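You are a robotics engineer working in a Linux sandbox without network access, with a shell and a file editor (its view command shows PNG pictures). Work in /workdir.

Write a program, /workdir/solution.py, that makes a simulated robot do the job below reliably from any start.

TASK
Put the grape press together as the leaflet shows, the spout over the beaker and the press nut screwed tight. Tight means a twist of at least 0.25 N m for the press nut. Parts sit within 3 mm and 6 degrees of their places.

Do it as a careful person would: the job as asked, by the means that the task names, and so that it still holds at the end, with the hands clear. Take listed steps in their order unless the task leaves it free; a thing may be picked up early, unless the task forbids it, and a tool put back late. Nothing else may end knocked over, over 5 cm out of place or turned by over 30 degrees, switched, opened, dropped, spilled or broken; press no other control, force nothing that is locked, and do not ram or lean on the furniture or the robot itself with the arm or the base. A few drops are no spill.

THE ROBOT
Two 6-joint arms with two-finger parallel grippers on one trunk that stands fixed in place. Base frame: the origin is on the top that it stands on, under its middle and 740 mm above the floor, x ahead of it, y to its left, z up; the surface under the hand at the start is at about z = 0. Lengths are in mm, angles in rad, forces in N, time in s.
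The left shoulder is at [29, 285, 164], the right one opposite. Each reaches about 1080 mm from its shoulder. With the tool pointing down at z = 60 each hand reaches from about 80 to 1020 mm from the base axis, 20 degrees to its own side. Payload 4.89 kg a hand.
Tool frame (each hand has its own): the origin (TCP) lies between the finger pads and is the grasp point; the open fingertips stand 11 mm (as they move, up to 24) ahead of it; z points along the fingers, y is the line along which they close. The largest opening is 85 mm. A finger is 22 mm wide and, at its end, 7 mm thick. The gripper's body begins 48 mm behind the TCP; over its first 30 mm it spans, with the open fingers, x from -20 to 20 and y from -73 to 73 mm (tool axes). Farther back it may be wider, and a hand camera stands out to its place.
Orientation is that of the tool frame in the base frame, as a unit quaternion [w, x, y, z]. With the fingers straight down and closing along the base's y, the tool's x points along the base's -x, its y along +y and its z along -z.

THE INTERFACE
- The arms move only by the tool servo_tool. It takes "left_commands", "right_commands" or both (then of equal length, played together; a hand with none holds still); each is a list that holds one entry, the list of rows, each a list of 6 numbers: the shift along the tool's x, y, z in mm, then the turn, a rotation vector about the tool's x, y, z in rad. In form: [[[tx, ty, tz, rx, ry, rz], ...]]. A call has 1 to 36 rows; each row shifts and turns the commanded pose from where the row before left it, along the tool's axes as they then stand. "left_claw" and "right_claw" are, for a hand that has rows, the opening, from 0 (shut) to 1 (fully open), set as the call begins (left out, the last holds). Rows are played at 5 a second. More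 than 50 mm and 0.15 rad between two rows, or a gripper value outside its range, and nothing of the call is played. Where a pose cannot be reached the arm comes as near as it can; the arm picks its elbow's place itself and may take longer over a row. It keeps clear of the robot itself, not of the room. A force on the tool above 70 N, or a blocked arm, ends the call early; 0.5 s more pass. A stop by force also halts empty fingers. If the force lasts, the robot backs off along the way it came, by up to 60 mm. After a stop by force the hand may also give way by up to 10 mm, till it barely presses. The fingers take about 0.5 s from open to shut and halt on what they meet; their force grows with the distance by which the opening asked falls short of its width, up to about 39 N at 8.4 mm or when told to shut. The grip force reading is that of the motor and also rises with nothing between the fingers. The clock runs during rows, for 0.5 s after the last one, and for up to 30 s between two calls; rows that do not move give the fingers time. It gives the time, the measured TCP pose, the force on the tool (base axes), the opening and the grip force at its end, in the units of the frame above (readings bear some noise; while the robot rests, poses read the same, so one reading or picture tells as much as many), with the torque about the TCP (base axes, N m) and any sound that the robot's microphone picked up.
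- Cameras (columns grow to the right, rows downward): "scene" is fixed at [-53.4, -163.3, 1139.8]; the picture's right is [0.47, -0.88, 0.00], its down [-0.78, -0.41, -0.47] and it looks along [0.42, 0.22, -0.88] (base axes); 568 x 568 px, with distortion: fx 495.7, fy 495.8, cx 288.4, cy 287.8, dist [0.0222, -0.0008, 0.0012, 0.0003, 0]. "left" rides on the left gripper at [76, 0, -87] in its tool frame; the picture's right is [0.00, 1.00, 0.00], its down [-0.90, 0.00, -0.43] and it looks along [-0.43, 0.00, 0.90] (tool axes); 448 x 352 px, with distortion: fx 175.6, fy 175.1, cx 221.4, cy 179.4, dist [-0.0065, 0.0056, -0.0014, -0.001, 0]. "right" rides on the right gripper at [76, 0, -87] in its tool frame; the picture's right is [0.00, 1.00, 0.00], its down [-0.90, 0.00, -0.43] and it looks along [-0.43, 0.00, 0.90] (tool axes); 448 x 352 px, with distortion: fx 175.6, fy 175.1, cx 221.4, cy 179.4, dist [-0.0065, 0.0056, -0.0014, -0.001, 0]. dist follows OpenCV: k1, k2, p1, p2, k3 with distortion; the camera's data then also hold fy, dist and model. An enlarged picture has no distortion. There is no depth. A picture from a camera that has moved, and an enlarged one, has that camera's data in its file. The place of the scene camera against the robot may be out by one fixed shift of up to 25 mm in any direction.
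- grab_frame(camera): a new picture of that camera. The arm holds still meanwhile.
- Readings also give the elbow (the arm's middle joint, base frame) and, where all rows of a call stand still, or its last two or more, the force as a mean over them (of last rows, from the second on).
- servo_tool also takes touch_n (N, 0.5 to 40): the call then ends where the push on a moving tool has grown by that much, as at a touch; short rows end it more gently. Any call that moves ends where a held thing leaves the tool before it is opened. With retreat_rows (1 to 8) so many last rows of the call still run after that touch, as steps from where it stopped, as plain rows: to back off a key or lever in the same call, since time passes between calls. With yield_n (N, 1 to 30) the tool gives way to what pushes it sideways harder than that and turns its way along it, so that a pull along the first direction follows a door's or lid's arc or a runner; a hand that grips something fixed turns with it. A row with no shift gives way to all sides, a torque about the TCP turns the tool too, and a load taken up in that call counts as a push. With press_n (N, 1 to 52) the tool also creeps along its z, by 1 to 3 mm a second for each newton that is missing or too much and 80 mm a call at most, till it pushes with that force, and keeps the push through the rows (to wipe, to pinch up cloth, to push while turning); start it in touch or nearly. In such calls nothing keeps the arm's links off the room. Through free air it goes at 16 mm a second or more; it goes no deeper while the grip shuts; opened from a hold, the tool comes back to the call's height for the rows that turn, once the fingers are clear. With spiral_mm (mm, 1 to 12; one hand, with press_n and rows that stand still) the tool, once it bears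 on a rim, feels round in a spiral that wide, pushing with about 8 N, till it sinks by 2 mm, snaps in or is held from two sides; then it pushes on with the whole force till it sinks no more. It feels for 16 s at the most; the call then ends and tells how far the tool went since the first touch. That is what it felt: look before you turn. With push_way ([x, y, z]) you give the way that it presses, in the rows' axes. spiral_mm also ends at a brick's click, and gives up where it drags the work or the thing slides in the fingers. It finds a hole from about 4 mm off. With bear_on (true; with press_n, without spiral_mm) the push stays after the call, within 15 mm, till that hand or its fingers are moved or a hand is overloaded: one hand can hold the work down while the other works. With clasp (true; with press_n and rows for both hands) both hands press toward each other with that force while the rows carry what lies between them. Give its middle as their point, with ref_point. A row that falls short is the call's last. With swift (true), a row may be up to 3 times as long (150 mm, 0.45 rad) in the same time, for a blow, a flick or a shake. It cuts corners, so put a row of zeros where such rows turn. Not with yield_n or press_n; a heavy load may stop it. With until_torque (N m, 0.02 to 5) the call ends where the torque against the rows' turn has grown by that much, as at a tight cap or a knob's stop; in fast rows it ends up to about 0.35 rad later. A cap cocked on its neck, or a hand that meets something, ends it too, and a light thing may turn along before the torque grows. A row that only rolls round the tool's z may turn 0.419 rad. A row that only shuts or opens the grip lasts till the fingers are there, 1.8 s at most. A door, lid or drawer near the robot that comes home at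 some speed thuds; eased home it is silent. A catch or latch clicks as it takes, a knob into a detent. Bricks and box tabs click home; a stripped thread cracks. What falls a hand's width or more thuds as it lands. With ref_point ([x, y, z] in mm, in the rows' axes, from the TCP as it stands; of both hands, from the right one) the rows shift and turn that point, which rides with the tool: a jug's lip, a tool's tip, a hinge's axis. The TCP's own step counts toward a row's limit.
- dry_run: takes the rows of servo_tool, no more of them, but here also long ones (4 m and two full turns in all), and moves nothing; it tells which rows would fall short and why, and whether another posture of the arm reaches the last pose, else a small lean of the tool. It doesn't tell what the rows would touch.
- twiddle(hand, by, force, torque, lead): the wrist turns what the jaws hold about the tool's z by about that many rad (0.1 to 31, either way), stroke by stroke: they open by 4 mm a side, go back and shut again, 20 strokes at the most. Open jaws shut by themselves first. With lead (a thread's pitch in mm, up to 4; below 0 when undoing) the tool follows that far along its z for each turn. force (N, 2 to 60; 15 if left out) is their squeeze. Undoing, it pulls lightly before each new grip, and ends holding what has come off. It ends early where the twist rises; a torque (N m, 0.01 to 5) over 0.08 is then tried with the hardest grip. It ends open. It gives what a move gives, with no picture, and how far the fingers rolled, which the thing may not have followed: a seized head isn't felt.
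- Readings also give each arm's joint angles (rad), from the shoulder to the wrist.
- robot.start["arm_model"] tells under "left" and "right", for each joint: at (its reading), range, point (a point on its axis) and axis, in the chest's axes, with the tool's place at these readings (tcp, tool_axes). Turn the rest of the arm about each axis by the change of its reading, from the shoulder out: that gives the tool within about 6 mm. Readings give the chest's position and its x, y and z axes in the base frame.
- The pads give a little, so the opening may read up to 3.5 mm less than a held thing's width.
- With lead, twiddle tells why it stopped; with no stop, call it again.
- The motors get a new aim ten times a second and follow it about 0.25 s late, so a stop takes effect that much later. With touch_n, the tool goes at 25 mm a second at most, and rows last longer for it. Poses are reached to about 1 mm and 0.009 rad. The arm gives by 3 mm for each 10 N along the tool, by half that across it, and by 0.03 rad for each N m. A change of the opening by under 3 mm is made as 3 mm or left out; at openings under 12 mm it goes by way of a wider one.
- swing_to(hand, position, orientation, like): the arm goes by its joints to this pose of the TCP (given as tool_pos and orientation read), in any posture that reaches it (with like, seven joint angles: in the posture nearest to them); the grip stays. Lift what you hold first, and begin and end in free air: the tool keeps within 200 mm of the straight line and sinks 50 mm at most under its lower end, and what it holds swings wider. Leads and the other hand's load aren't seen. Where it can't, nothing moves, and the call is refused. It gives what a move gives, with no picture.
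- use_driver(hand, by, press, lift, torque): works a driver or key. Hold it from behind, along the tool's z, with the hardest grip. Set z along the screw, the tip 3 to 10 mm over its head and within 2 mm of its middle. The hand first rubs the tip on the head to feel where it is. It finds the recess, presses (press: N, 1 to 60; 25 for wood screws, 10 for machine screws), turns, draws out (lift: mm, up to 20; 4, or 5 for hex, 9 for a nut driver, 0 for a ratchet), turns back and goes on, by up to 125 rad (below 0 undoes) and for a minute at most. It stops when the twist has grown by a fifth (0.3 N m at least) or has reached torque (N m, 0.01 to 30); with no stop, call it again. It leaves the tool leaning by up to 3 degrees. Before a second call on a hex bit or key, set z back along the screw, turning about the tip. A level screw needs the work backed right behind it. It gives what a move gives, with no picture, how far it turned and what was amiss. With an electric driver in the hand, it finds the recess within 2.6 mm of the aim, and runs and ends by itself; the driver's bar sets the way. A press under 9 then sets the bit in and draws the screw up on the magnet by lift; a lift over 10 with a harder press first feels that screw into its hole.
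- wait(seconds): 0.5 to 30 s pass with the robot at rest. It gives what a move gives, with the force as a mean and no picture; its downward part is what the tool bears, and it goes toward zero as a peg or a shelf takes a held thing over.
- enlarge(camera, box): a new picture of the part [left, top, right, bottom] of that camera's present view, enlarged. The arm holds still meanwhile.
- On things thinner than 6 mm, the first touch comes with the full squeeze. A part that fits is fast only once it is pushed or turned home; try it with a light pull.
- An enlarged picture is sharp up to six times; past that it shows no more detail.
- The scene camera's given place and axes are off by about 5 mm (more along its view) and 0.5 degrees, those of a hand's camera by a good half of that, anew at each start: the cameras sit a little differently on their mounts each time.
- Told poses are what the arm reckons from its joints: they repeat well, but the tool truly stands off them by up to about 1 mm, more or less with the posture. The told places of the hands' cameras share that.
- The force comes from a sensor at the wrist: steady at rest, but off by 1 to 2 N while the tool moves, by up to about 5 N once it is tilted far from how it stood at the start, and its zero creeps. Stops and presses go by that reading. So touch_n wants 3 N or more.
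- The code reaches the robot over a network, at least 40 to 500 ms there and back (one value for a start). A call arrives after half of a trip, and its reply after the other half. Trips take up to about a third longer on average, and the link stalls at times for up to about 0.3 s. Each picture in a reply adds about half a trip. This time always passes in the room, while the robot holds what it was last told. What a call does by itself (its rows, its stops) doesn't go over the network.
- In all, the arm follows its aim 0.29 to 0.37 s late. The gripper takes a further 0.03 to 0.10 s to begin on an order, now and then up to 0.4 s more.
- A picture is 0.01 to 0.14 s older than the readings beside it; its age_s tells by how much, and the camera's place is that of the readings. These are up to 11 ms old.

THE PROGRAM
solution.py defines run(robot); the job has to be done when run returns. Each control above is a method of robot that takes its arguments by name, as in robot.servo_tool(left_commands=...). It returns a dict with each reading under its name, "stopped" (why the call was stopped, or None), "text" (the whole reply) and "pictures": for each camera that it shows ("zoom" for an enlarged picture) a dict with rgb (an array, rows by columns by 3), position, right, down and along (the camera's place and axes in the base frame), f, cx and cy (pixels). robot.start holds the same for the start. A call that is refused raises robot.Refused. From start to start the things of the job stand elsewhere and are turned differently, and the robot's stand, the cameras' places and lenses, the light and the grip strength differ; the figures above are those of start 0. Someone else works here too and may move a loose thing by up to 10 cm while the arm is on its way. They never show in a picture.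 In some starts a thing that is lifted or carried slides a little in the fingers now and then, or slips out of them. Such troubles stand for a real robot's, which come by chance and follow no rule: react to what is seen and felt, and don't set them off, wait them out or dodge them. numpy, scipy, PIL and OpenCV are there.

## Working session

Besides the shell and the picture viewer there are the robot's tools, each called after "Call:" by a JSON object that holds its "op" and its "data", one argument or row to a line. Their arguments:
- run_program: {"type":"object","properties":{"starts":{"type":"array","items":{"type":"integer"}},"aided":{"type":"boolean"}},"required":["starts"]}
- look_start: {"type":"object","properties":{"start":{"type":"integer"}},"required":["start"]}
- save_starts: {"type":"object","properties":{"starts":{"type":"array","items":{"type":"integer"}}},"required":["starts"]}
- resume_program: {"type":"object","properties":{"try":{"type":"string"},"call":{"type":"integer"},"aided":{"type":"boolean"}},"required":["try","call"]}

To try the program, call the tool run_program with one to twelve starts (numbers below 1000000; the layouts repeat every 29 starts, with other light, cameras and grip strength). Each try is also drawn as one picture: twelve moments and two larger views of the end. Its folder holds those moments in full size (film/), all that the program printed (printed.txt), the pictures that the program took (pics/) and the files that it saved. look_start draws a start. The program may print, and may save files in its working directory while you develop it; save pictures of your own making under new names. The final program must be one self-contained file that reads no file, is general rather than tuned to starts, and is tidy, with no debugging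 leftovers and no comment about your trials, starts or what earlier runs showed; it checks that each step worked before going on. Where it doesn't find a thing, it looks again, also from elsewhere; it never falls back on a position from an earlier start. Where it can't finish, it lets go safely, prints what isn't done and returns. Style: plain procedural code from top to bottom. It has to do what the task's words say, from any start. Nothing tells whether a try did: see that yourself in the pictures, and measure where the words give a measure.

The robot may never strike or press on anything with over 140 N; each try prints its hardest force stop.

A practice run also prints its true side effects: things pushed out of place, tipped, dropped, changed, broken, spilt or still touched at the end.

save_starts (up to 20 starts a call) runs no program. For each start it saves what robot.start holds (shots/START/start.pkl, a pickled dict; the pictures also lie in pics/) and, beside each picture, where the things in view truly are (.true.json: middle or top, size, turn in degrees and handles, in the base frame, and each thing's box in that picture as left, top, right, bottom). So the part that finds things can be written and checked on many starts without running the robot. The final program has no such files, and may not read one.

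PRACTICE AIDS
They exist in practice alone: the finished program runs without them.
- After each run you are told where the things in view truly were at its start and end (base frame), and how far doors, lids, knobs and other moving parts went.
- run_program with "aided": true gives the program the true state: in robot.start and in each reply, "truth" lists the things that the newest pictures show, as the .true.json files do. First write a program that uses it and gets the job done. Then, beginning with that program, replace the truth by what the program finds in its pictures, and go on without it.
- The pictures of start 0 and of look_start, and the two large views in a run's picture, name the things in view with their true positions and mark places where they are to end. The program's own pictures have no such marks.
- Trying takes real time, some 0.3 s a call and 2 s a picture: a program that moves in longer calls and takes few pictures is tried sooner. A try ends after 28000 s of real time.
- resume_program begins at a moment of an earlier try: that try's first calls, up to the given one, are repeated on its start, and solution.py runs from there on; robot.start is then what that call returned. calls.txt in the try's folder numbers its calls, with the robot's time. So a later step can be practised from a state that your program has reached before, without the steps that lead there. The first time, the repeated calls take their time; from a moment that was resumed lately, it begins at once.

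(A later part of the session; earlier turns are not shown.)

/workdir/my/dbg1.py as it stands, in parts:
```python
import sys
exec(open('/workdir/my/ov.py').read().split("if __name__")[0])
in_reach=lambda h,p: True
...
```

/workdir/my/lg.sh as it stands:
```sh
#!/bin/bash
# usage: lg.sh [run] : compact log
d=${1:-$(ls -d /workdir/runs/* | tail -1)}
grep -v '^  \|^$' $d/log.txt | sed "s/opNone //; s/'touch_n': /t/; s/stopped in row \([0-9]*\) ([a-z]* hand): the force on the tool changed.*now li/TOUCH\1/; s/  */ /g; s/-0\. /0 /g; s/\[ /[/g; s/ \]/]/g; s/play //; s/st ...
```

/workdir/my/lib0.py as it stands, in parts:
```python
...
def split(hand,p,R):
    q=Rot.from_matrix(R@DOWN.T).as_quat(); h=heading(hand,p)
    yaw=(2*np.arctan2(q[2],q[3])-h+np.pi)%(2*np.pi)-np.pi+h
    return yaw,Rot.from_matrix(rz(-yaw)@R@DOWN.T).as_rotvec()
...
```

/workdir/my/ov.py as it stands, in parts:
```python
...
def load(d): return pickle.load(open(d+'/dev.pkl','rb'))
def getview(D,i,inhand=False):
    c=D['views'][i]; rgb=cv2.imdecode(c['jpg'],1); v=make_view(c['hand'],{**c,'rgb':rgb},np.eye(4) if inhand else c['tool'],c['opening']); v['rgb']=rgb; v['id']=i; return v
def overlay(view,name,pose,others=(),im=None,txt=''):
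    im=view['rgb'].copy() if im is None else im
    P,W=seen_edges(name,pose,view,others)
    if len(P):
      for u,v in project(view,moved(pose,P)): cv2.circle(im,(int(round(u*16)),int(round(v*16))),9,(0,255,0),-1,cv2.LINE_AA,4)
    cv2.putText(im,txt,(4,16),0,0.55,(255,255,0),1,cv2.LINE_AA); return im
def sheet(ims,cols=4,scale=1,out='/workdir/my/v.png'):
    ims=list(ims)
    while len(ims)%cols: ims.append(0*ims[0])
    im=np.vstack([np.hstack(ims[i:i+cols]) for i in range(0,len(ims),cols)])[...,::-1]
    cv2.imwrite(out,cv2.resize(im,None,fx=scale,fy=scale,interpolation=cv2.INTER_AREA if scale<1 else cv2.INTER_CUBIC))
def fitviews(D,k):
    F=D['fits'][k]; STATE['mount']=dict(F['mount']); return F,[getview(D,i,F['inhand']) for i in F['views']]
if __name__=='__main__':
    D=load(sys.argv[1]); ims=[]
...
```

Call:
{"op": "run_program", "data": {
  "starts": [34,69,72,77,78,80,81,83,86,68,67,75]
}}

```text
start 34: the program ran to its end; ended at 605 s after 368 calls; force stops 0; side effects: none; picture: runs/031_start34/film.png
truly, at the start (base frame, mm): press stand middle [300.0, -5.0, 112.0], turned -88.0 degrees; juice pan middle [423.0, 330.0, 27.0], turned 4.0 degrees; top hoop middle [227.0, 365.0, 23.0], turned -165.0 degrees; enamel beaker middle [497.0, 119.0, 32.0], turned -73.0 degrees; thrust washer middle [240.0, 226.0, 25.0], turned -86.0 degrees; stave middle [450.0, -205.0, 64.0], turned -93.0 degrees; stave middle [447.0, -261.0, 64.0], turned -93.0 degrees; stave middle [444.0, -317.0, 64.0], turned -93.0 degrees; stave middle [440.0, -373.0, 64.0], turned -93.0 degrees; stave middle [437.0, -429.0, 64.0], turned -93.0 degrees; stave middle [505.0, -208.0, 64.0], turned -93.0 degrees; stave middle [502.0, -264.0, 64.0],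 turned -93.0 degrees; stave middle [498.0, -320.0, 64.0], turned -93.0 degrees; stave middle [495.0, -376.0, 64.0], turned -93.0 degrees; stave middle [492.0, -432.0, 64.0], turned -93.0 degrees; strainer disc middle [353.0, -227.0, 23.0], turned -93.0 degrees
truly, at the end (base frame, mm): press stand middle [245.0, -44.0, 112.0], turned -90.0 degrees; juice pan middle [270.0, -45.0, 87.0], turned -89.0 degrees; top hoop middle [227.0, 365.0, 23.0], turned -165.0 degrees; enamel beaker middle [159.0, -45.0, 39.0], turned -14.0 degrees; thrust washer middle [240.0, 226.0, 25.0], turned -86.0 degrees; stave middle [450.0, -205.0, 64.0], turned -93.0 degrees; stave middle [447.0, -261.0, 64.0], turned -93.0 degrees; stave middle [444.0, -317.0, 64.0], turned -93.0 degrees; stave middle [440.0, -373.0, 64.0], turned -93.0 degrees; stave middle [437.0, -429.0, 64.0], turned -93.0 degrees; stave middle [505.0, -208.0, 64.0], turned -93.0 degrees; stave middle [502.0, -264.0, 64.0], turned -93.0 degrees; stave middle [498.0, -320.0, 64.0], turned -93.0 degrees; stave middle [495.0, -376.0, 64.0], turned -93.0 degrees; stave middle [492.0, -432.0, 64.0], turned -93.0 degrees; strainer disc middle [357.0, -229.0, 23.0], turned -100.0 degrees
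strainer: the stand has moved
strainer: the stand has moved
strainer: the stand has moved
strainer: the stand has moved
strainer: the stand has moved
strainer: the stand has moved
Stopped: the strainer could not be put in its place. Not done: strainer, stave, stave, stave, stave, stave, st

start 69: the program ran to its end; ended at 1370 s after 1018 calls; force stops 0; side effects: none; picture: runs/031_start69/film.png
truly, at the start (base frame, mm): press stand middle [282.0, 134.0, 112.0], turned -89.0 degrees; juice pan middle [383.0, 553.0, 27.0], turned -93.0 degrees; top hoop middle [185.0, 581.0, 18.0], turned 89.0 degrees; enamel beaker middle [437.0, 310.0, 38.0], turned 146.0 degrees; thrust washer middle [189.0, 374.0, 25.0], turned -93.0 degrees; stave middle [390.0, -48.0, 64.0], turned -90.0 degrees; stave middle [390.0, -104.0, 64.0], turned -90.0 degrees; stave middle [390.0, -160.0, 64.0], turned -90.0 degrees; stave middle [390.0, -216.0, 64.0], turned -90.0 degrees; stave middle [390.0, -272.0, 64.0], turned -90.0 degrees; stave middle [445.0, -48.0, 64.0], turned -90.0 degrees; stave middle [445.0, -104.0, 64.0], turned -90.0 degrees; stave middle [445.0, -160.0, 64.0], turned -90.0 degrees; stave middle [445.0, -216.0, 64.0], turned -90.0 degrees; stave middle [445.0, -272.0, 64.0], turned -90.0 degrees; strainer disc middle [295.0, -75.0, 23.0], turned -90.0 degrees
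truly, at the end (base frame, mm): press stand middle [194.0, 148.0, 112.0], turned -89.0 degrees; juice pan middle [220.0, 149.0, 87.0], turned -88.0 degrees; top hoop middle [235.0, 151.0, 173.0], turned 38.0 degrees; enamel beaker middle [109.0, 146.0, 39.0], turned 145.0 degrees; thrust washer middle [189.0, 374.0, 25.0], turned -93.0 degrees; stave middle [191.0, 179.0, 129.0], turned 56.0 degrees; stave middle [217.0, 199.0, 129.0], turned 20.0 degrees; stave middle [249.0, 200.0, 129.0], turned 164.0 degrees; stave middle [276.0, 182.0, 129.0], turned -51.0 degrees; stave middle [287.0, 152.0, 129.0], turned -87.0 degrees; stave middle [278.0, 120.0, 129.0], turned -124.0 degrees; stave middle [253.0, 101.0, 129.0], turned -160.0 degrees; stave middle [220.0, 99.0, 129.0], turned 164.0 degrees; stave middle [193.0, 117.0, 129.0], turned -52.0 degrees; stave middle [182.0, 148.0, 129.0], turned -87.0 degrees; strainer disc middle [234.0, 148.0, 92.0], turned -26.0 degrees
block: neither hand can take it
block: no viewpoint is in reach
block: neither hand can take it
block: neither hand can take it
block: neither hand can take it
block: neither hand can take it
block: neither hand can take it
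block: the block was not found
Stopped: the block could not be put in its place. Not done: block, washer, nut.

start 72: the program ran to its end; ended at 1119 s after 733 calls; force stops 0; side effects: none; picture: runs/031_start72/film.png
truly, at the start (base frame, mm): press stand middle [357.0, 71.0, 112.0], turned -92.0 degrees; juice pan middle [421.0, 409.0, 27.0], turned 2.0 degrees; top hoop middle [206.0, 430.0, 23.0], turned -157.0 degrees; enamel beaker middle [493.0, 246.0, 38.0], turned 89.0 degrees; thrust washer middle [235.0, 312.0, 25.0], turned -88.0 degrees; stave middle [427.0, -87.0, 64.0], turned -89.0 degrees; stave middle [428.0, -143.0, 64.0], turned -89.0 degrees; stave middle [429.0, -199.0, 64.0], turned -89.0 degrees; stave middle [429.0, -255.0, 64.0], turned -89.0 degrees; stave middle [430.0, -311.0, 64.0], turned -89.0 degrees; stave middle [482.0, -87.0, 64.0], turned -89.0 degrees; stave middle [483.0, -143.0, 64.0], turned -89.0 degrees; stave middle [483.0, -199.0, 64.0], turned -89.0 degrees; stave middle [484.0, -255.0, 64.0], turned -89.0 degrees; stave middle [485.0, -311.0, 64.0], turned -89.0 degrees; strainer disc middle [312.0, -116.0, 23.0], turned -2.0 degrees
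truly, at the end (base frame, mm): press stand middle [357.0, 71.0, 112.0], turned -92.0 degrees; juice pan middle [383.0, 70.0, 87.0], turned -92.0 degrees; top hoop middle [397.0, 69.0, 173.0], turned 102.0 degrees; enamel beaker middle [273.0, 74.0, 39.0], turned 85.0 degrees; thrust washer middle [398.0, 68.0, 201.0], turned -102.0 degrees; stave middle [357.0, 102.0, 129.0], turned -128.0 degrees; stave middle [384.0, 120.0, 129.0], turned -165.0 degrees; stave middle [416.0, 119.0, 129.0], turned 160.0 degrees; stave middle [442.0, 98.0, 129.0], turned 123.0 degrees; stave middle [450.0, 67.0, 129.0], turned 88.0 degrees; stave middle [439.0, 37.0, 129.0], turned -129.0 degrees; stave middle [412.0, 19.0, 129.0], turned -164.0 degrees; stave middle [380.0, 20.0, 129.0], turned 160.0 degrees; stave middle [354.0, 40.0, 129.0], turned -56.0 degrees; stave middle [345.0, 72.0, 129.0], turned 88.0 degrees; strainer disc middle [397.0, 69.0, 91.0], turned 96.0 degrees
The press is put together and its nut is tight.

start 77: the program ran to its end; ended at 784 s after 563 calls; force stops 0; side effects: none; picture: runs/031_start77/film.png
truly, at the start (base frame, mm): press stand middle [226.0, 75.0, 112.0], turned 92.0 degrees; juice pan middle [440.0, 400.0, 27.0], turned 0.0 degrees; top hoop middle [219.0, 478.0, 19.0], turned -57.0 degrees; enamel beaker middle [480.0, 242.0, 38.0], turned -90.0 degrees; thrust washer middle [250.0, 310.0, 25.0], turned -90.0 degrees; stave middle [440.0, -98.0, 64.0], turned -90.0 degrees; stave middle [440.0, -154.0, 64.0], turned -90.0 degrees; stave middle [440.0, -210.0, 64.0], turned -90.0 degrees; stave middle [440.0, -266.0, 64.0], turned -90.0 degrees; stave middle [440.0, -322.0, 64.0], turned -90.0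 degrees; stave middle [495.0, -98.0, 64.0], turned -90.0 degrees; stave middle [495.0, -154.0, 64.0], turned -90.0 degrees; stave middle [495.0, -210.0, 64.0], turned -90.0 degrees; stave middle [495.0, -266.0, 64.0], turned -90.0 degrees; stave middle [495.0, -322.0, 64.0], turned -90.0 degrees; strainer disc middle [345.0, -125.0, 23.0], turned -90.0 degrees
truly, at the end (base frame, mm): press stand middle [226.0, 75.0, 112.0], turned 92.0 degrees; juice pan middle [200.0, 75.0, 87.0], turned 91.0 degrees; top hoop middle [182.0, 77.0, 173.0], turned -143.0 degrees; enamel beaker middle [311.0, 78.0, 39.0], turned 104.0 degrees; stave middle [228.0, 45.0, 129.0], turned -125.0 degrees; stave middle [203.0, 26.0, 129.0], turned -161.0 degrees; stave middle [170.0, 24.0, 129.0], turned 164.0 degrees; stave middle [144.0, 43.0, 129.0], turned -53.0 degrees; stave middle [134.0, 73.0, 129.0], turned 91.0 degrees; stave middle [131.0, 112.0, 138.0], turned -125.0 degrees; stave middle [168.0, 124.0, 129.0], turned -161.0 degrees; stave middle [201.0, 125.0, 129.0], turned 163.0 degrees; stave middle [227.0, 106.0, 129.0], turned -53.0 degrees; stave middle [236.0, 75.0, 129.0], turned 91.0 degrees; strainer disc middle [185.0, 73.0, 92.0], turned -6.0 degrees; pressing plate middle [281.0, -377.0, 38.0], turned -109.0 degrees
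hoop: neither hand can take it
hoop: neither hand can take it
hoop: neither hand can take it
hoop: neither hand can take it
hoop: neither hand can take it
Stopped: the hoop could not be put in its place. Not done: hoop, plate, block, block, washer, nut.

start 78: the program ran to its end; ended at 1524 s after 1032 calls; force stops 0; side effects: none; picture: runs/031_start78/film.png
truly, at the start (base frame, mm): press stand middle [350.0, 70.0, 112.0], turned -90.0 degrees; juice pan middle [430.0, 401.0, 27.0], turned -2.0 degrees; top hoop middle [248.0, 510.0, 21.0], turned -163.0 degrees; enamel beaker middle [465.0, 242.0, 38.0], turned -92.0 degrees; thrust washer middle [237.0, 318.0, 25.0], turned -92.0 degrees; stave middle [435.0, -118.0, 64.0], turned -94.0 degrees; stave middle [431.0, -173.0, 64.0], turned -94.0 degrees; stave middle [427.0, -229.0, 64.0], turned -94.0 degrees; stave middle [423.0, -285.0, 64.0], turned -94.0 degrees; stave middle [419.0, -341.0, 64.0], turned -94.0 degrees; stave middle [490.0, -122.0, 64.0], turned -94.0 degrees; stave middle [486.0, -177.0, 64.0], turned -94.0 degrees; stave middle [482.0, -233.0, 64.0], turned -94.0 degrees; stave middle [478.0, -289.0, 64.0], turned -94.0 degrees; stave middle [474.0, -345.0, 64.0], turned -94.0 degrees; strainer disc middle [339.0, -138.0, 23.0], turned -94.0 degrees
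truly, at the end (base frame, mm): press stand middle [352.0, 62.0, 112.0], turned -92.0 degrees; juice pan middle [378.0, 60.0, 87.0], turned -92.0 degrees; top hoop middle [393.0, 61.0, 173.0], turned 146.0 degrees; enamel beaker middle [268.0, 66.0, 39.0], turned -107.0 degrees; thrust washer middle [393.0, 61.0, 201.0], turned -109.0 degrees; stave middle [351.0, 92.0, 129.0], turned -129.0 degrees; stave middle [378.0, 110.0, 129.0], turned -165.0 degrees; stave middle [411.0, 109.0, 129.0], turned 159.0 degrees; stave middle [436.0, 89.0, 129.0], turned 123.0 degrees; stave middle [445.0, 57.0, 129.0], turned 87.0 degrees; stave middle [433.0, 27.0, 129.0], turned -128.0 degrees; stave middle [406.0, 9.0, 129.0], turned -165.0 degrees; stave middle [374.0, 11.0, 129.0], turned 160.0 degrees; stave middle [349.0, 31.0, 129.0], turned -57.0 degrees; stave middle [340.0, 62.0, 129.0], turned 88.0 degrees; strainer disc middle [391.0, 60.0, 92.0], turned -26.0 degrees
pan: the fingers met something beside the pan
pan: the stand has moved
pan: the fingers met something beside the pan
strainer: the right hand was stopped in row 4 (right hand): the held thing left the tool; the commanded pose i
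washer: the fingers missed the washer
washer: the right hand cannot reach that far
washer: the right hand was stopped in row 5 (right hand): the held thing left the tool; the commanded pose is 
washer: the right hand cannot reach that far
nut: the left hand was stopped in row 5 (left hand): the held thing left the tool; the commanded pose is now t
nut: the left hand was stopped in row 5 (left hand): the held thing left the tool; the commanded pose is now t
The press is put together and its nut is tight.

start 80: the program ran to its end; ended at 1363 s after 816 calls; force stops 0; side effects: none; picture: runs/031_start80/film.png
truly, at the start (base frame, mm): press stand middle [350.0, 70.0, 112.0], turned -90.0 degrees; juice pan middle [420.0, 415.0, 27.0], turned 5.0 degrees; top hoop middle [252.0, 512.0, 21.0], turned -175.0 degrees; enamel beaker middle [434.0, 236.0, 38.0], turned -101.0 degrees; thrust washer middle [239.0, 308.0, 25.0], turned -85.0 degrees; stave middle [469.0, -126.0, 64.0], turned -95.0 degrees; stave middle [465.0, -181.0, 64.0], turned -95.0 degrees; stave middle [460.0, -237.0, 64.0], turned -95.0 degrees; stave middle [456.0, -293.0, 64.0], turned -95.0 degrees; stave middle [451.0, -349.0, 64.0], turned -95.0 degrees; stave middle [524.0, -130.0, 64.0], turned -95.0 degrees; stave middle [519.0, -186.0, 64.0], turned -95.0 degrees; stave middle [515.0, -242.0, 64.0], turned -95.0 degrees; stave middle [511.0, -297.0, 64.0], turned -95.0 degrees; stave middle [506.0, -353.0, 64.0], turned -95.0 degrees; strainer disc middle [219.0, -111.0, 21.0], turned 100.0 degrees
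truly, at the end (base frame, mm): press stand middle [254.0, 67.0, 112.0], turned -89.0 degrees; juice pan middle [279.0, 68.0, 87.0], turned -90.0 degrees; top hoop middle [295.0, 68.0, 173.0], turned 137.0 degrees; enamel beaker middle [169.0, 65.0, 39.0], turned -54.0 degrees; thrust washer middle [295.0, 68.0, 202.0], turned -99.0 degrees; stave middle [251.0, 99.0, 129.0], turned -126.0 degrees; stave middle [278.0, 117.0, 129.0], turned -161.0 degrees; stave middle [310.0, 118.0, 129.0], turned 163.0 degrees; stave middle [336.0, 99.0, 129.0], turned -54.0 degrees; stave middle [346.0, 68.0, 129.0], turned 90.0 degrees; stave middle [337.0, 37.0, 129.0], turned -126.0 degrees; stave middle [310.0, 18.0, 129.0], turned -162.0 degrees; stave middle [278.0, 18.0, 129.0], turned 162.0 degrees; stave middle [252.0, 37.0, 129.0], turned -53.0 degrees; stave middle [242.0, 68.0, 129.0], turned 91.0 degrees; pressing plate middle [294.0, 68.0, 128.0], turned -112.0 degrees
nut: neither hand can take it
nut: neither hand can take it
nut: neither hand can take it
nut: neither hand can take it
nut: neither hand can take it
nut: neither hand can take it
Stopped: the nut could not be put in its place. Not done: nut.

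start 81: the program ran to its end; ended at 808 s after 592 calls; force stops 0; side effects: none; picture: runs/031_start81/film.png
truly, at the start (base frame, mm): press stand middle [348.0, 27.0, 112.0], turned -89.0 degrees; juice pan middle [426.0, 404.0, 27.0], turned 11.0 degrees; top hoop middle [223.0, 467.0, 18.0], turned -79.0 degrees; enamel beaker middle [449.0, 208.0, 38.0], turned -101.0 degrees; thrust washer middle [237.0, 260.0, 25.0], turned -91.0 degrees; stave middle [448.0, -142.0, 64.0], turned -88.0 degrees; stave middle [450.0, -198.0, 64.0], turned -88.0 degrees; stave middle [451.0, -254.0, 64.0], turned -88.0 degrees; stave middle [453.0, -310.0, 64.0], turned -88.0 degrees; stave middle [455.0, -366.0, 64.0], turned -88.0 degrees; stave middle [503.0, -140.0, 64.0], turned -88.0 degrees; stave middle [505.0, -196.0, 64.0], turned -88.0 degrees; stave middle [506.0, -252.0, 64.0], turned -88.0 degrees; stave middle [508.0, -308.0, 64.0], turned -88.0 degrees; stave middle [510.0, -364.0, 64.0], turned -88.0 degrees; strainer disc middle [210.0, -179.0, 23.0], turned -106.0 degrees
truly, at the end (base frame, mm): press stand middle [259.0, 2.0, 112.0], turned -87.0 degrees; juice pan middle [285.0, 3.0, 87.0], turned -86.0 degrees; top hoop middle [223.0, 467.0, 18.0], turned -79.0 degrees; enamel beaker middle [173.0, -2.0, 39.0], turned -86.0 degrees; thrust washer middle [237.0, 260.0, 25.0], turned -91.0 degrees; stave middle [280.0, 52.0, 129.0], turned -158.0 degrees; stave middle [312.0, 55.0, 129.0], turned 165.0 degrees; stave middle [340.0, 38.0, 129.0], turned -50.0 degrees; stave middle [472.0, -178.0, 35.0], turned 72.0 degrees; stave middle [352.0, 7.0, 129.0], turned 94.0 degrees; stave middle [344.0, -24.0, 129.0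], turned -122.0 degrees; stave middle [319.0, -45.0, 129.0], turned -158.0 degrees; stave middle [286.0, -47.0, 129.0], turned 166.0 degrees; stave middle [259.0, -30.0, 129.0], turned 130.0 degrees; stave middle [247.0, 0.0, 129.0], turned 94.0 degrees; strainer disc middle [299.0, 4.0, 92.0], turned -18.0 degrees
pan: the fingers met something beside the pan
strainer: the right hand was stopped in row 4 (right hand): the held thing left the tool; the commanded pose i
strainer: the right hand was stopped in row 5 (right hand): the held thing left the tool; the commanded pose i
stave: the right hand was stopped in row 13 (right hand): the held thing left the tool; the commanded pose is 
stave: no stave is left in the rack
stave: no stave is left in the rack
stave: no stave is left in the rack
stave: no stave is left in the rack
stave: no stave is left in the rack
stave: no stave is left in the rack
Stopped: the stave could not be put in its place. Not done: stave, hoop, plate, block, block, washer, nut.

start 83: the program ran to its end; ended at 835 s after 504 calls; force stops 0; side effects: none; picture: runs/031_start83/film.png
truly, at the start (base frame, mm): press stand middle [350.0, -30.0, 112.0], turned -90.0 degrees; juice pan middle [422.0, 317.0, 27.0], turned 7.0 degrees; top hoop middle [193.0, 316.0, 23.0], turned 81.0 degrees; enamel beaker middle [499.0, 143.0, 38.0], turned 114.0 degrees; thrust washer middle [245.0, 204.0, 25.0], turned -83.0 degrees; stave middle [440.0, -198.0, 64.0], turned -90.0 degrees; stave middle [440.0, -254.0, 64.0], turned -90.0 degrees; stave middle [440.0, -310.0, 64.0], turned -90.0 degrees; stave middle [440.0, -366.0, 64.0], turned -90.0 degrees; stave middle [440.0, -422.0, 64.0], turned -90.0 degrees;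 stave middle [495.0, -198.0, 64.0], turned -90.0 degrees; stave middle [495.0, -254.0, 64.0], turned -90.0 degrees; stave middle [495.0, -310.0, 64.0], turned -90.0 degrees; stave middle [495.0, -366.0, 64.0], turned -90.0 degrees; stave middle [495.0, -422.0, 64.0], turned -90.0 degrees; strainer disc middle [345.0, -225.0, 23.0], turned -90.0 degrees
truly, at the end (base frame, mm): press stand middle [350.0, -30.0, 112.0], turned -90.0 degrees; juice pan middle [376.0, -30.0, 87.0], turned -90.0 degrees; top hoop middle [193.0, 316.0, 23.0], turned 81.0 degrees; enamel beaker middle [264.0, -30.0, 39.0], turned 116.0 degrees; thrust washer middle [245.0, 204.0, 25.0], turned -83.0 degrees; stave middle [375.0, 20.0, 129.0], turned -161.0 degrees; stave middle [407.0, 19.0, 129.0], turned 162.0 degrees; stave middle [433.0, 0.0, 129.0], turned -54.0 degrees; stave middle [443.0, -30.0, 129.0], turned 90.0 degrees; stave middle [433.0, -61.0, 129.0], turned 54.0 degrees; stave middle [407.0, -80.0, 129.0], turned -162.0 degrees; stave middle [495.0, -291.0, 43.0], turned -62.0 degrees; stave middle [375.0, -80.0, 129.0], turned -17.0 degrees; stave middle [349.0, -61.0, 129.0], turned -54.0 degrees; stave middle [339.0, -30.0, 129.0], turned 90.0 degrees; strainer disc middle [390.0, -30.0, 92.0], turned 7.0 degrees
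stave: the right hand cannot reach that far
stave: no stave is left in the rack
stave: no stave is left in the rack
stave: no stave is left in the rack
stave: no stave is left in the rack
stave: no stave is left in the rack
stave: no stave is left in the rack
Stopped: the stave could not be put in its place. Not done: stave, hoop, plate, block, block, washer, nut.

start 86: the program ran to its end; ended at 1337 s after 922 calls; force stops 0; side effects: none; picture: runs/031_start86/film.png
truly, at the start (base frame, mm): press stand middle [275.0, 118.0, 112.0], turned 91.0 degrees; juice pan middle [439.0, 445.0, 27.0], turned 0.0 degrees; enamel beaker middle [460.0, 293.0, 38.0], turned 159.0 degrees; stave middle [440.0, -48.0, 64.0], turned -90.0 degrees; stave middle [440.0, -104.0, 64.0], turned -90.0 degrees; stave middle [440.0, -160.0, 64.0], turned -90.0 degrees; stave middle [440.0, -216.0, 64.0], turned -90.0 degrees; stave middle [440.0, -272.0, 64.0], turned -90.0 degrees; stave middle [495.0, -48.0, 64.0], turned -90.0 degrees; stave middle [495.0, -104.0, 64.0], turned -90.0 degrees; stave middle [495.0, -160.0, 64.0], turned -90.0 degrees; stave middle [495.0, -216.0, 64.0], turned -90.0 degrees; stave middle [495.0, -272.0, 64.0], turned -90.0 degrees; strainer disc middle [345.0, -75.0, 23.0], turned -90.0 degrees; pressing plate middle [340.0, -324.0, 38.0], turned -42.0 degrees; spacer block middle [180.0, -116.0, 20.0], turned -40.0 degrees
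truly, at the end (base frame, mm): press stand middle [275.0, 118.0, 112.0], turned 91.0 degrees; juice pan middle [249.0, 117.0, 87.0], turned 91.0 degrees; top hoop middle [235.0, 117.0, 173.0], turned 123.0 degrees; enamel beaker middle [360.0, 119.0, 39.0], turned 40.0 degrees; thrust washer middle [235.0, 117.0, 202.0], turned -93.0 degrees; stave middle [278.0, 87.0, 129.0], turned -125.0 degrees; stave middle [252.0, 67.0, 129.0], turned -160.0 degrees; stave middle [220.0, 67.0, 129.0], turned 163.0 degrees; stave middle [193.0, 85.0, 129.0], turned -53.0 degrees; stave middle [182.0, 116.0, 129.0], turned -89.0 degrees; stave middle [191.0, 147.0, 129.0], turned -124.0 degrees; stave middle [217.0, 166.0, 129.0], turned -160.0 degrees; stave middle [250.0, 167.0, 129.0], turned 163.0 degrees; stave middle [276.0, 149.0, 129.0], turned -53.0 degrees; stave middle [287.0, 118.0, 129.0], turned -89.0 degrees; pressing plate middle [234.0, 117.0, 128.0], turned 38.0 degrees
washer: the right hand was stopped in row 5 (right hand): the held thing left the tool; the commanded pose is 
washer: the right hand cannot reach that far
nut: the left hand was stopped in row 6 (left hand): the held thing left the tool; the commanded pose is now t
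nut: neither hand can take it
nut: neither hand can take it
nut: neither hand can take it
nut: neither hand can take it
nut: neither hand can take it
Stopped: the nut could not be put in its place. Not done: nut.

start 68: the program ran to its end; ended at 342 s after 252 calls; force stops 1, the hardest at 70 N; side effects: none; picture: runs/031_start68/film.png
truly, at the start (base frame, mm): press stand middle [335.0, 75.0, 112.0], turned -84.0 degrees; juice pan middle [426.0, 434.0, 27.0], turned 6.0 degrees; enamel beaker middle [536.0, 79.0, 24.0], turned 74.0 degrees; stave middle [456.0, -108.0, 64.0], turned -89.0 degrees; stave middle [457.0, -164.0, 64.0], turned -89.0 degrees; stave middle [458.0, -220.0, 64.0], turned -89.0 degrees; stave middle [459.0, -276.0, 64.0], turned -89.0 degrees; stave middle [460.0, -332.0, 64.0], turned -89.0 degrees; stave middle [511.0, -107.0, 64.0], turned -89.0 degrees; stave middle [512.0, -163.0, 64.0], turned -89.0 degrees; stave middle [513.0, -219.0, 64.0], turned -89.0 degrees; stave middle [514.0, -275.0, 64.0], turned -89.0 degrees; stave middle [515.0, -331.0, 64.0], turned -89.0 degrees; strainer disc middle [362.0, -136.0, 23.0], turned -89.0 degrees; pressing plate middle [303.0, -354.0, 42.0], turned -89.0 degrees; spacer block middle [204.0, -337.0, 21.0], turned -177.0 degrees
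truly, at the end (base frame, mm): press stand middle [341.0, 68.0, 112.0], turned -88.0 degrees; juice pan middle [428.0, 436.0, 27.0], turned 8.0 degrees; enamel beaker middle [256.0, 66.0, 39.0], turned -103.0 degrees; thrust washer middle [246.0, 324.0, 25.0], turned -84.0 degrees; stave middle [456.0, -108.0, 64.0], turned -89.0 degrees; stave middle [457.0, -164.0, 64.0], turned -89.0 degrees; stave middle [458.0, -220.0, 64.0], turned -89.0 degrees; stave middle [459.0, -276.0, 64.0], turned -89.0 degrees; stave middle [460.0, -332.0, 64.0], turned -89.0 degrees; stave middle [511.0, -107.0, 64.0], turned -89.0 degrees; stave middle [512.0, -163.0, 64.0], turned -89.0 degrees; stave middle [513.0, -219.0, 64.0], turned -89.0 degrees; stave middle [514.0, -275.0, 64.0], turned -89.0 degrees; stave middle [515.0, -331.0, 64.0], turned -89.0 degrees; strainer disc middle [362.0, -136.0, 23.0], turned -89.0 degrees; pressing plate middle [303.0, -354.0, 42.0], turned -89.0 degrees
pan: the fingers met something beside the pan
pan: the left hand was stopped in row 5 (left hand): the held thing left the tool; the commanded pose is now t
pan: the fingers met something beside the pan
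pan: the fingers met something beside the pan
pan: the stand has moved
pan: the fingers met something beside the pan
Stopped: the pan could not be put in its place. Not done: pan, strainer, stave, stave, stave, stave, stave, st

start 67: the program ran to its end; ended at 947 s after 614 calls; force stops 0; side effects: none; picture: runs/031_start67/film.png
truly, at the start (base frame, mm): press stand middle [326.0, 31.0, 112.0], turned -87.0 degrees; juice pan middle [395.0, 372.0, 27.0], turned -3.0 degrees; top hoop middle [224.0, 427.0, 23.0], turned 103.0 degrees; enamel beaker middle [455.0, 194.0, 38.0], turned 6.0 degrees; thrust washer middle [202.0, 290.0, 25.0], turned -93.0 degrees; stave middle [393.0, -148.0, 64.0], turned -85.0 degrees; stave middle [397.0, -204.0, 64.0], turned -85.0 degrees; stave middle [402.0, -260.0, 64.0], turned -85.0 degrees; stave middle [407.0, -316.0, 64.0], turned -85.0 degrees; stave middle [412.0, -372.0, 64.0], turned -85.0 degrees; stave middle [447.0, -144.0, 64.0], turned -85.0 degrees; stave middle [452.0, -200.0, 64.0], turned -85.0 degrees; stave middle [457.0, -255.0, 64.0], turned -85.0 degrees; stave middle [462.0, -311.0, 64.0], turned -85.0 degrees; stave middle [467.0, -367.0, 64.0], turned -85.0 degrees; strainer disc middle [300.0, -183.0, 23.0], turned -85.0 degrees
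truly, at the end (base frame, mm): press stand middle [326.0, 31.0, 112.0], turned -87.0 degrees; juice pan middle [351.0, 32.0, 87.0], turned -89.0 degrees; top hoop middle [224.0, 427.0, 23.0], turned 103.0 degrees; enamel beaker middle [240.0, 28.0, 39.0], turned 24.0 degrees; thrust washer middle [202.0, 290.0, 25.0], turned -93.0 degrees; stave middle [392.0, -148.0, 64.0], turned -85.0 degrees; stave middle [407.0, 64.0, 129.0], turned -53.0 degrees; stave middle [359.0, 79.0, 105.0], turned -144.0 degrees; stave middle [404.0, -277.0, 43.0], turned -85.0 degrees; stave middle [418.0, 34.0, 129.0], turned 91.0 degrees; stave middle [408.0, 3.0, 129.0], turned -125.0 degrees; stave middle [383.0, -17.0, 129.0], turned -161.0 degrees; stave middle [350.0, -18.0, 129.0], turned 163.0 degrees; stave middle [323.0, 1.0, 129.0], turned 127.0 degrees; stave middle [313.0, 32.0, 129.0], turned 91.0 degrees; strainer disc middle [365.0, 33.0, 92.0], turned 25.0 degrees
strainer: the stand has moved
strainer: the stand has moved
stave: the stave would not go on
stave: neither hand can take it
stave: neither hand can take it
stave: the right hand cannot reach that far
stave: no stave is left in the rack
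stave: no stave is left in the rack
stave: no stave is left in the rack
stave: no stave is left in the rack
stave: no stave is left in the rack
Stopped: the stave could not be put in its place. Not done: stave, stave, stave, hoop, plate, block, block, wa

start 75: the program ran to its end; ended at 1426 s after 917 calls; force stops 0; side effects: none; picture: runs/031_start75/film.png
truly, at the start (base frame, mm): press stand middle [310.0, 125.0, 112.0], turned -96.0 degrees; juice pan middle [392.0, 454.0, 27.0], turned 0.0 degrees; top hoop middle [216.0, 526.0, 23.0], turned 157.0 degrees; enamel beaker middle [406.0, 296.0, 38.0], turned -149.0 degrees; thrust washer middle [203.0, 362.0, 25.0], turned -90.0 degrees; stave middle [390.0, -48.0, 64.0], turned -90.0 degrees; stave middle [390.0, -104.0, 64.0], turned -90.0 degrees; stave middle [390.0, -160.0, 64.0], turned -90.0 degrees; stave middle [390.0, -216.0, 64.0], turned -90.0 degrees; stave middle [390.0, -272.0, 64.0], turned -90.0 degrees; stave middle [445.0, -48.0, 64.0], turned -90.0 degrees; stave middle [445.0, -104.0, 64.0], turned -90.0 degrees; stave middle [445.0, -160.0, 64.0], turned -90.0 degrees; stave middle [445.0, -216.0, 64.0], turned -90.0 degrees; stave middle [445.0, -272.0, 64.0], turned -90.0 degrees; strainer disc middle [295.0, -75.0, 23.0], turned -90.0 degrees
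truly, at the end (base frame, mm): press stand middle [310.0, 125.0, 112.0], turned -96.0 degrees; juice pan middle [335.0, 122.0, 87.0], turned -95.0 degrees; top hoop middle [349.0, 121.0, 173.0], turned 134.0 degrees; enamel beaker middle [225.0, 133.0, 39.0], turned -123.0 degrees; thrust washer middle [203.0, 362.0, 25.0], turned -90.0 degrees; stave middle [310.0, 155.0, 129.0], turned -131.0 degrees; stave middle [338.0, 172.0, 129.0], turned -168.0 degrees; stave middle [370.0, 169.0, 129.0], turned 157.0 degrees; stave middle [394.0, 147.0, 129.0], turned -59.0 degrees; stave middle [401.0, 116.0, 129.0], turned -96.0 degrees; stave middle [389.0, 86.0, 129.0], turned -131.0 degrees; stave middle [361.0, 70.0, 129.0], turned -168.0 degrees; stave middle [329.0, 73.0, 129.0], turned 156.0 degrees; stave middle [304.0, 94.0, 129.0], turned -60.0 degrees; stave middle [298.0, 126.0, 129.0], turned -95.0 degrees; strainer disc middle [350.0, 120.0, 92.0], turned 33.0 degrees
beaker: the beaker is no longer where it was
beaker: the left hand was stopped in row 11 (left hand): the held thing left the tool; the commanded pose is n
pan: the fingers met something beside the pan
washer: neither hand can take it
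washer: neither hand can take it
washer: neither hand can take it
washer: neither hand can take it
washer: neither hand can take it
washer: neither hand can take it
Stopped: the washer could not be put in its place. Not done: washer, nut.
```

```bash
cd /workdir; for s in 34 69 72 77 78 80 81 83 86 68 67 75; do echo "== $s $(tail -1 runs/031_start$s/log.txt) $(grep wall runs/031_start$s/log.txt | cut -c1-70)"; my/lg.sh runs/031_start$s | grep 'fit#. stand\|left \[.*rv' | head -5 | cut -c1-110; done
```

```text
== 34 [368 t605] end; real 776 s [72 t117] wall 583.0 rack [ 469.2 -318.9   13.5] rv[ 0.3  0.1 87. ]
[5 t8] fit#0 stand v[0] s0.92 [338.5 -3. -2.3] tilt0.0 d[5.5 -4.1 -2.3] rv[-0.1 0. -178.3]
[27 t42] fit#1 stand v[9] s0.86 [278.4 -45.9 -7.] tilt0.6 d[1.5 -4.3 -7.] rv[-0.6 -0.7 179.9]
[72 t117] left [285. -43.2 0.] rv[0. 0 0.4] [-2.1 -1.2 -1.5 0.3 1.6 -6.6]
[93 t154] fit#7 stand v[33] s0.80 [285.4 -43.6 0.7] tilt0.0 d[0.4 -0.4 0.7] rv[0 0 -0.]
[103 t169] fit#8 stand v[35] s0.87 [285.6 -42.9 -0.3] tilt0.0 d[0.6 0.3 -0.3] rv[0 0. 0.]
== 69 [1018 t1370] end; real 1953 s [67 t92] wall 731.0 rack [ 416.3 -160.9   14. ] rv[-0.   0.1 90. ]
[5 t7] fit#0 stand v[0] s0.89 [323.8 133.8 -4.5] tilt0.2 d[3.5 5.9 -4.5] rv[0 -0.3 -179.1]
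[26 t34] fit#1 stand v[9] s0.92 [238.7 144.1 -10.] tilt0.1 d[-0.4 3.7 -10.] rv[0.1 0.2 -179.2]
[67 t92] left [233.8 149.1 0.] rv[0. 0. 1.] [0.9 3.1 -3.7 2.5 1.8 0.2]
[89 t123] fit#7 stand v[32] s0.87 [234.3 149.4 0.1] tilt0.0 d[0.5 0.2 0.1] rv[0 0 0.2]
[100 t136] fit#8 stand v[34] s0.88 [235.1 149.2 -0.4] tilt0.1 d[1.2 0. -0.4] rv[0. 0 0.]
== 72 [733 t1118] end; real 1841 s [49 t68] wall 683.0 rack [ 454.8 -199.1   13.7] rv[ 0.   0.1 90.8]
[5 t7] fit#0 stand v[0] s0.87 [398.6 70.9 -0.3] tilt0.1 d[9.3 1.7 -0.3] rv[0.1 0.1 177.8]
[49 t68] left [397.5 68.6 0] rv[0 0 -2.4] [1. -0.3 0.3 2.4 1.1 3.8]
[72 t100] fit#6 stand v[24] s0.82 [398. 68.6 0.9] tilt0.0 d[0.5 0.1 0.9] rv[0 0. 0.2]
[83 t114] fit#7 stand v[26] s0.89 [397.9 68.8 -0.2] tilt0.0 d[0.4 0.2 -0.2] rv[0 0. 0.1]
== 77 [563 t784] end; real 1146 s [46 t61] wall 679.0 rack [ 466.6 -210.1   13.4] rv[ 0.1  0.1 90.2]
[5 t7] fit#0 stand v[0] s0.93 [181.9 75.3 -2.] tilt0.2 d[0.5 4.2 -2.] rv[-0.1 -0.1 1.7]
[46 t61] left [185.8 74. 0] rv[0 0.1 -178.3] [-3. -0.4 -1.2 2.3 -1.3 -2.3]
[68 t92] fit#6 stand v[23] s0.81 [185.3 73.5 0.4] tilt0.1 d[0.5 0.5 0.4] rv[0. 0. 0.1]
[80 t106] fit#7 stand v[25] s0.91 [185.5 73.6 -0.3] tilt0.0 d[0.3 0.4 -0.3] rv[0. 0. 0.]
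== 78 [1032 t1524] end; real 2394 s [50 t68] wall 683.0 rack [ 453.5 -231.9   13.5] rv[ 0.2  0.1 85.7]
[5 t7] fit#0 stand v[0] s0.86 [392.5 69.4 3.1] tilt0.2 d[8.9 2. 3.1] rv[-0.3 -0.1 -179.8]
[50 t68] left [390. 69.9 0.] rv[0. 0 -0.2] [1.9 2. 4.1 1.6 2. 5.5]
[71 t98] fit#6 stand v[24] s0.79 [390.7 69.6 0.8] tilt0.0 d[0.7 -0.3 0.8] rv[0. 0. 0.1]
[80 t108] fit#7 stand v[26] s0.86 [389.9 69.2 0] tilt0.0 d[-0.1 -0.7 -0.1] rv[0. 0. 0.]
== 80 [816 t1363] end; real 1833 s [69 t106] wall 683.0 rack [ 486.3 -240.9   13.4] rv[ 0.2  0.2 85.6]
[5 t8] fit#0 stand v[0] s0.90 [392.3 67.5 0.2] tilt0.1 d[7.5 1. 0.2] rv[0.1 0 179.5]
[25 t37] fit#1 stand v[9] s0.89 [293.7 70.3 1.8] tilt0.4 d[5.2 2.2 1.8] rv[0.3 -0.6 -180.]
[69 t106] left [295.4 68.7 0.] rv[0.1 -0.2 1.3] [1.5 1.3 1. -0.4 0.4 -12.1]
[90 t139] fit#7 stand v[33] s0.93 [295.6 68.2 0.6] tilt0.2 d[0.2 -0.5 0.6] rv[0 0. 0.1]
[99 t152] fit#8 stand v[35] s0.84 [294.8 68.7 0] tilt0.2 d[-0.5 0 0] rv[0 0. -0.]
== 81 [592 t808] end; real 1137 s [70 t92] wall 631.0 rack [ 478.1 -253.6   13.4] rv[ 0.2  0.1 92. ]
[5 t7] fit#0 stand v[0] s0.90 [386.2 24.8 1.8] tilt0.3 d[7.9 -3.4 1.8] rv[-0.1 0.5 -178.9]
[25 t31] fit#1 stand v[9] s0.92 [297.4 1.6 2.1] tilt0.3 d[3.9 -5.2 2.1] rv[-0.2 0.4 -176.3]
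[70 t92] left [298.8 4.2 0.] rv[0 0 3.1] [-2.5 -0.6 2.6 -5.7 0.5 2.5]
[90 t120] fit#7 stand v[33] s0.82 [299. 3.8 0.6] tilt0.1 d[0.1 -0.4 0.6] rv[0 0. -0.]
[100 t133] fit#8 stand v[35] s0.88 [298.9 4.7 -0.4] tilt0.1 d[0.1 0.5 -0.4] rv[0. 0. 0.]
== 83 [504 t835] end; real 1144 s [49 t78] wall 583.0 rack [ 466.2 -310.8   13.7] rv[ 0.3  0.2 90.3]
[5 t8] fit#0 stand v[0] s0.92 [390.4 -30.6 2.3] tilt0.3 d[9.8 -6.7 2.3] rv[-0.3 0.3 -179.8]
[49 t78] left [390.1 -30.1 0.] rv[0 0 -0.1] [-2.5 -0.3 3. -1.2 4.5 5.1]
[71 t114] fit#6 stand v[24] s0.82 [391. -30.3 0.4] tilt0.0 d[0.8 -0.3 0.3] rv[0 0 0.]
[80 t128] fit#7 stand v[26] s0.88 [390.6 -30.6 -0.6] tilt0.0 d[0.4 -0.5 -0.6] rv[0 0. 0.1]
== 86 [922 t1337] end; real 1910 s [46 t64] wall 731.0 rack [ 466.1 -160.5   13.8] rv[ 0.   0.2 89.9]
[5 t7] fit#0 stand v[0] s0.92 [235.5 117.7 -0.8] tilt0.2 d[-1.5 6.9 -0.8] rv[-0.2 0 0.6]
[46 t64] left [234.7 117.4 0.] rv[-0.1 0.1 -179.4] [0.3 1.2 -0.3 3. 1.7 -2.2]
[67 t97] fit#6 stand v[23] s0.88 [234.4 116.8 0.2] tilt0.0 d[0.3 0.6 0.2] rv[0. 0 0.]
[77 t109] fit#7 stand v[25] s0.86 [234.5 116.6 -0.3] tilt0.1 d[0.1 0.8 -0.3] rv[0.1 -0.1 0]
== 68 [252 t342] end; real 465 s [48 t65] wall 683.0 rack [ 484.5 -219.7   13.4] rv[ 0.2  0.1 90.9]
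[5 t7] fit#0 stand v[0] s0.90 [373.4 78.6 -3.3] tilt0.0 d[6.4 1.1 -3.3] rv[0 0 -174.3]
[48 t65] left [374.1 79.3 0] rv[0 0. 5.5] [-1.2 0.2 -2.6 -1.4 0.9 0.3]
[70 t100] fit#6 stand v[24] s0.85 [374.3 79.3 0.7] tilt0.0 d[0.2 0 0.7] rv[0 0 0.]
[81 t113] fit#7 stand v[26] s0.90 [374.4 79.3 -0.1] tilt0.1 d[0.2 -0.1 0] rv[0 -0.1 0.]
== 67 [614 t947] end; real 1431 s [50 t71] wall 631.0 rack [ 428.9 -258.    13.6] rv[ 0.1 -0.  95.1]
[5 t7] fit#0 stand v[0] s0.89 [362.9 33.3 1.5] tilt0.1 d[7.5 -1.4 1.5] rv[-0.1 0 -177.5]
[50 t71] left [365.7 33.2 0.] rv[0. -0.1 2.7] [-2.5 0.6 2.2 2.8 0.8 -3.7]
[72 t103] fit#6 stand v[24] s0.82 [366.2 33. 0.8] tilt0.1 d[0.4 -0.2 0.7] rv[0 0. 0.1]
[82 t115] fit#7 stand v[26] s0.86 [366.4 32.2 -0.2] tilt0.0 d[0.7 -1. -0.2] rv[0 0. -0.]
== 75 [917 t1426] end; real 1904 s [50 t82] wall 731.0 rack [ 415.8 -159.9   13.5] rv[ 0.   0.1 89.9]
[5 t8] fit#0 stand v[0] s0.90 [346.1 122.6 3.2] tilt0.2 d[7.6 7.5 3.2] rv[-0.1 0.3 174.3]
[50 t82] left [349.9 120.9 0.1] rv[0. 0. -5.8] [-3.4 0.3 3.7 3.2 -1. 1.5]
[69 t108] fit#5 stand v[24] s0.92 [350.6 120.8 -0.1] tilt0.1 d[0.7 0. -0.2] rv[0. -0.1 0]
```

```bash
cd /workdir && for s in 34 69 72 77 78 80 81 83 86 68 67 75; do my/lg.sh runs/031_start$s | grep -B0 -A5 'left the tool' | grep 'RECOVER\|LOSTV' | sed "s/^/$s /" | cut -c1-120; done; grep -h "left the tool" runs/031_start*/log.txt | grep play | sed 's/stopped in row/row/; s/the held thing.*//; s/M\[[^]]*\]//; s/opNone//' | cut -c1-150
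```

```text
78 [275 t383] RECOVER right strainer lost [330.5 -129.1 164.] from [331.2 -129.1 43.2]
78 [280 t390] LOSTVIEW 82
78 [764 t1091] RECOVER right washer [237.7 318.9 50.7] from None
78 [808 t1154] RECOVER right washer [243. 314.5 70.5] from [242.5 315.3 45.1]
78 [891 t1271] RECOVER left nut lost [356.5 235.1 73.2] from [356.8 235.2 48.2]
78 [897 t1280] LOSTVIEW 226
78 [921 t1315] RECOVER left nut lost [348. 225.5 73.9] from [347.4 225. 48.5]
78 [926 t1321] LOSTVIEW 234
81 [185 t257] RECOVER right strainer lost [219.2 -138.2 217.3] from [202.5 -170.8 43.]
81 [190 t264] LOSTVIEW 57
81 [214 t293] RECOVER right strainer lost [209.2 -158.4 68.6] from [209.1 -158.6 43.3]
81 [219 t301] LOSTVIEW 65
81 [438 t618] RECOVER right stave lost [407.5 -169.2 365.] from [453. -309.9 126.8]
81 [443 t623] LOSTVIEW 115
86 [640 t913] RECOVER right washer [247.8 355.6 70.8] from [247.8 355.7 45.5]
86 [727 t1034] RECOVER left nut lost [318.4 264. 236.8] from [318.9 263.9 47.6]
86 [732 t1040] LOSTVIEW 169
68 [130 t178] RECOVER left pan lost [358.5 486.4 74.4] from [358.3 486.5 49.]
68 [135 t185] LOSTVIEW 39
75 [92 t148] RECOVER left beaker [224. 133. 287.6] from [434.7 305.1 54.4]
[130 t178] play left n5  {} -> [358.5 486.4  74.4] F[-1.   0.4 -0.3]  w0.0 g23.4 row 5 (left hand): 
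[92 t148] play left n11  {} -> [224.  133.  287.6] F[ 0.9 -0.4 -0.2]  w12.5 g4.0 row 11 (left hand): 
[275 t383] play right n4  {} -> [ 330.5 -129.1  164. ] F[ 0.7 -0.9  0.4]  w0.0 g22.1 row 4 (right hand): 
[764 t1091] play right n1 op0.0 {} -> [237.7 318.9  50.7] F[ 0.8 -0.7  1.7]  w0.0 g21.8 row 1 (right hand): 
[808 t1154] play right n5  {} -> [243.  314.5  70.5] F[ 0.2  0.7 -0.1]  w1.6 g3.8 row 5 (right hand): 
[891 t1271] play left n5  {} -> [356.5 235.1  73.2] F[ 0.7  0.5 -0.3]  w0.0 g21.3 row 5 (left hand): 
[921 t1315] play left n5  {} -> [348.  225.5  73.9] F[ 1.4  0.3 -0.3]  w0.0 g14.3 row 5 (left hand): 
[185 t257] play right n19  {} -> [ 219.2 -138.2  217.3] F[-0.5  0.1  0.1]  w0.0 g26.5 row 4 (right hand): 
[214 t293] play right n5  {} -> [ 209.2 -158.4   68.6] F[0.4 1.2 0.3]  w0.0 g27.3 row 5 (right hand): 
[438 t618] play right n31  {} -> [ 407.5 -169.2  365. ] F[ 0.4 -1.4 -1. ]  w0.0 g27.7 row 13 (right hand): 
[640 t913] play right n5  {} -> [247.8 355.6  70.8] F[-0.7 -0.7 -0.2]  w9.5 g3.7 row 5 (right hand): 
[727 t1034] play left n6  {} -> [318.4 264.  236.8] F[ 0.3  0.6 -0.2]  w0.0 g18.6 row 6 (left hand): 
```

```bash
cd /workdir && cat > my/mv.py <<'E'
# usage: mv.py prefix cols scale start:item ... (item = fit id or vN)
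import sys
exec(open('/workdir/my/ov.py').read().split("if __name__")[0])
ims=[]; cache={}
for a in sys.argv[4:]:
    s,it=a.split(':'); d=f'/workdir/runs/{sys.argv[1]}_start{s}'
    if d not in cache: cache={d:load(d)}
    D=cache[d]
    for it in it.split(','):
      if it[0]=='v':
        im=getview(D,int(it[1:]))['rgb']; cv2.putText(im,f'{s} {it}',(4,16),0,0.55,(255,255,0),1,cv2.LINE_AA); ims.append(im); continue
      F,vs=fitviews(D,int(it))
      ims+=[overlay(v,F['name'],F['pose'],F['others'],txt=f"{s} #{it} v{v['id']} {F['name']} {F['score']:.2f}") for v in vs]
sheet(ims,int(sys.argv[2]),float(sys.argv[3]))
E
python3 my/mv.py 031 4 0.85 78:v82,v226,v234 81:v57,v65,v115 86:v169 68:v39; my/lg.sh runs/031_start68 | sed -n '/STEP 2 /,$p' | grep -v 'settle\|loose' | cut -c1-150 | head -24
```

```text
[85 t116] === STEP 2 pan 0
[90 t126] fit#9 pan v[29] s0.78 [423.7 448. 13.3] tilt0.3 d[3.5 4.3 -0.7] rv[0.3 -0.1 23.8]
[93 t130] fit#10 pan v[29, 30] s0.70 [423.9 447.9 14.6] tilt0.2 d[0.2 -0.2 1.3] rv[-0.2 0.4 0.]
[93 t130] fit#11 pan v[29, 30] s0.77 [423.9 448. 14.3] tilt0.8 d[-0.1 0 -0.3] rv[0.2 0.8 -0.1]
[94 t130] plan left pan dry1 at[357.9 486.2 46.4] z[0 0. -1.] roll-0.4 strain0.2 put z[0 0 -1.] roll0.2
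[97 t135] fit#12 pan v[31] s0.80 [424.6 448. 14.5] tilt0.5 d[0.1 0.7 0.2] rv[-0.1 -0.4 0.5]
[101 t141] left n7 {t5.0} -> [359. 485.5 53.2] F[-0.6 0.6 0.9] w13.2 g0.0 TOUCH7 
[101 t141] PRINT pan: the fingers met something beside the pan
[101 t141] RECOVER left pan [359. 485.5 53.2] from None
[102 t142] left n1 op12.3 {} -> [358.9 485.4 53.2] F[-0.4 0.4 0.1] w13.2 g0.1 
[109 t150] fit#13 stand v[33] s0.89 [374. 78.6 -0.4] tilt0.2 d[-0.2 -0.7 -0.4] rv[-0.1 0.1 -0.1]
[112 t152] fit#14 pan v[32, 34] s0.09 [374.5 79.3 72.9] tilt6.4 d[-0.3 -0.1 -0.6] rv[-6.5 0.1 0.7]
[112 t152] fit#15 pan v[32, 34] s0.08 [375.7 77.5 65.3] tilt7.5 d[-0.2 -2.8 -7.4] rv[-0.8 -2.2 0.5]
[118 t161] fit#16 pan v[36] s0.78 [424.1 447.7 13.6] tilt0.4 d[3.5 3.3 -0.4] rv[-0.1 -0.4 23.9]
[122 t166] fit#17 pan v[36, 37] s0.72 [424.2 447.6 14.5] tilt0.1 d[0.1 -0.1 0.9] rv[0.3 0.4 0]
[122 t166] fit#18 pan v[36, 37] s0.79 [424.2 447.7 14.1] tilt0.9 d[-0.1 0. -0.4] rv[0.2 0.8 -0.1]
[123 t166] plan left pan dry1 at[358. 485.7 46.1] z[0. 0. -1.] roll-0.4 strain0.3 put z[0 0 -1.] roll0.2
[126 t171] fit#19 pan v[38] s0.78 [424.2 448.3 14.7] tilt0.6 d[-0.6 0.1 0.5] rv[-0.4 -0.4 0.4]
[128 t175] left n7 {t5.0} -> [357.8 486.8 48.8] F[-0.5 0.3 0.1] w12.8 g0.0 TOUCH7 
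[129 t176] left n1 op0.0 {} -> [358.3 486.5 49.] F[-1. 0.4 0.4] w4.8 g26.4 
[130 t178] left n5 {} -> [358.5 486.4 74.4] F[-1. 0.4 -0.3] w0.0 g23.4 stopped in row 5 (left hand): the held thing left the tool; the commanded pose 
[130 t178] GOFAIL from [358.3 486.5 49.] rv[90.2 -155.7 -0.9] via [array([358.4, 486.3, 74.])] at [358.5 486.4 74.4] rv[-90.2 155.5 1.1] [-0.663, -0.2
[130 t178] PRINT pan: the left hand was stopped in row 5 (left hand): the held thing left the tool; the commanded pose is now the measured one
[130 t178] RECOVER left pan lost [358.5 486.4 74.4] from [358.3 486.5 49.]
```

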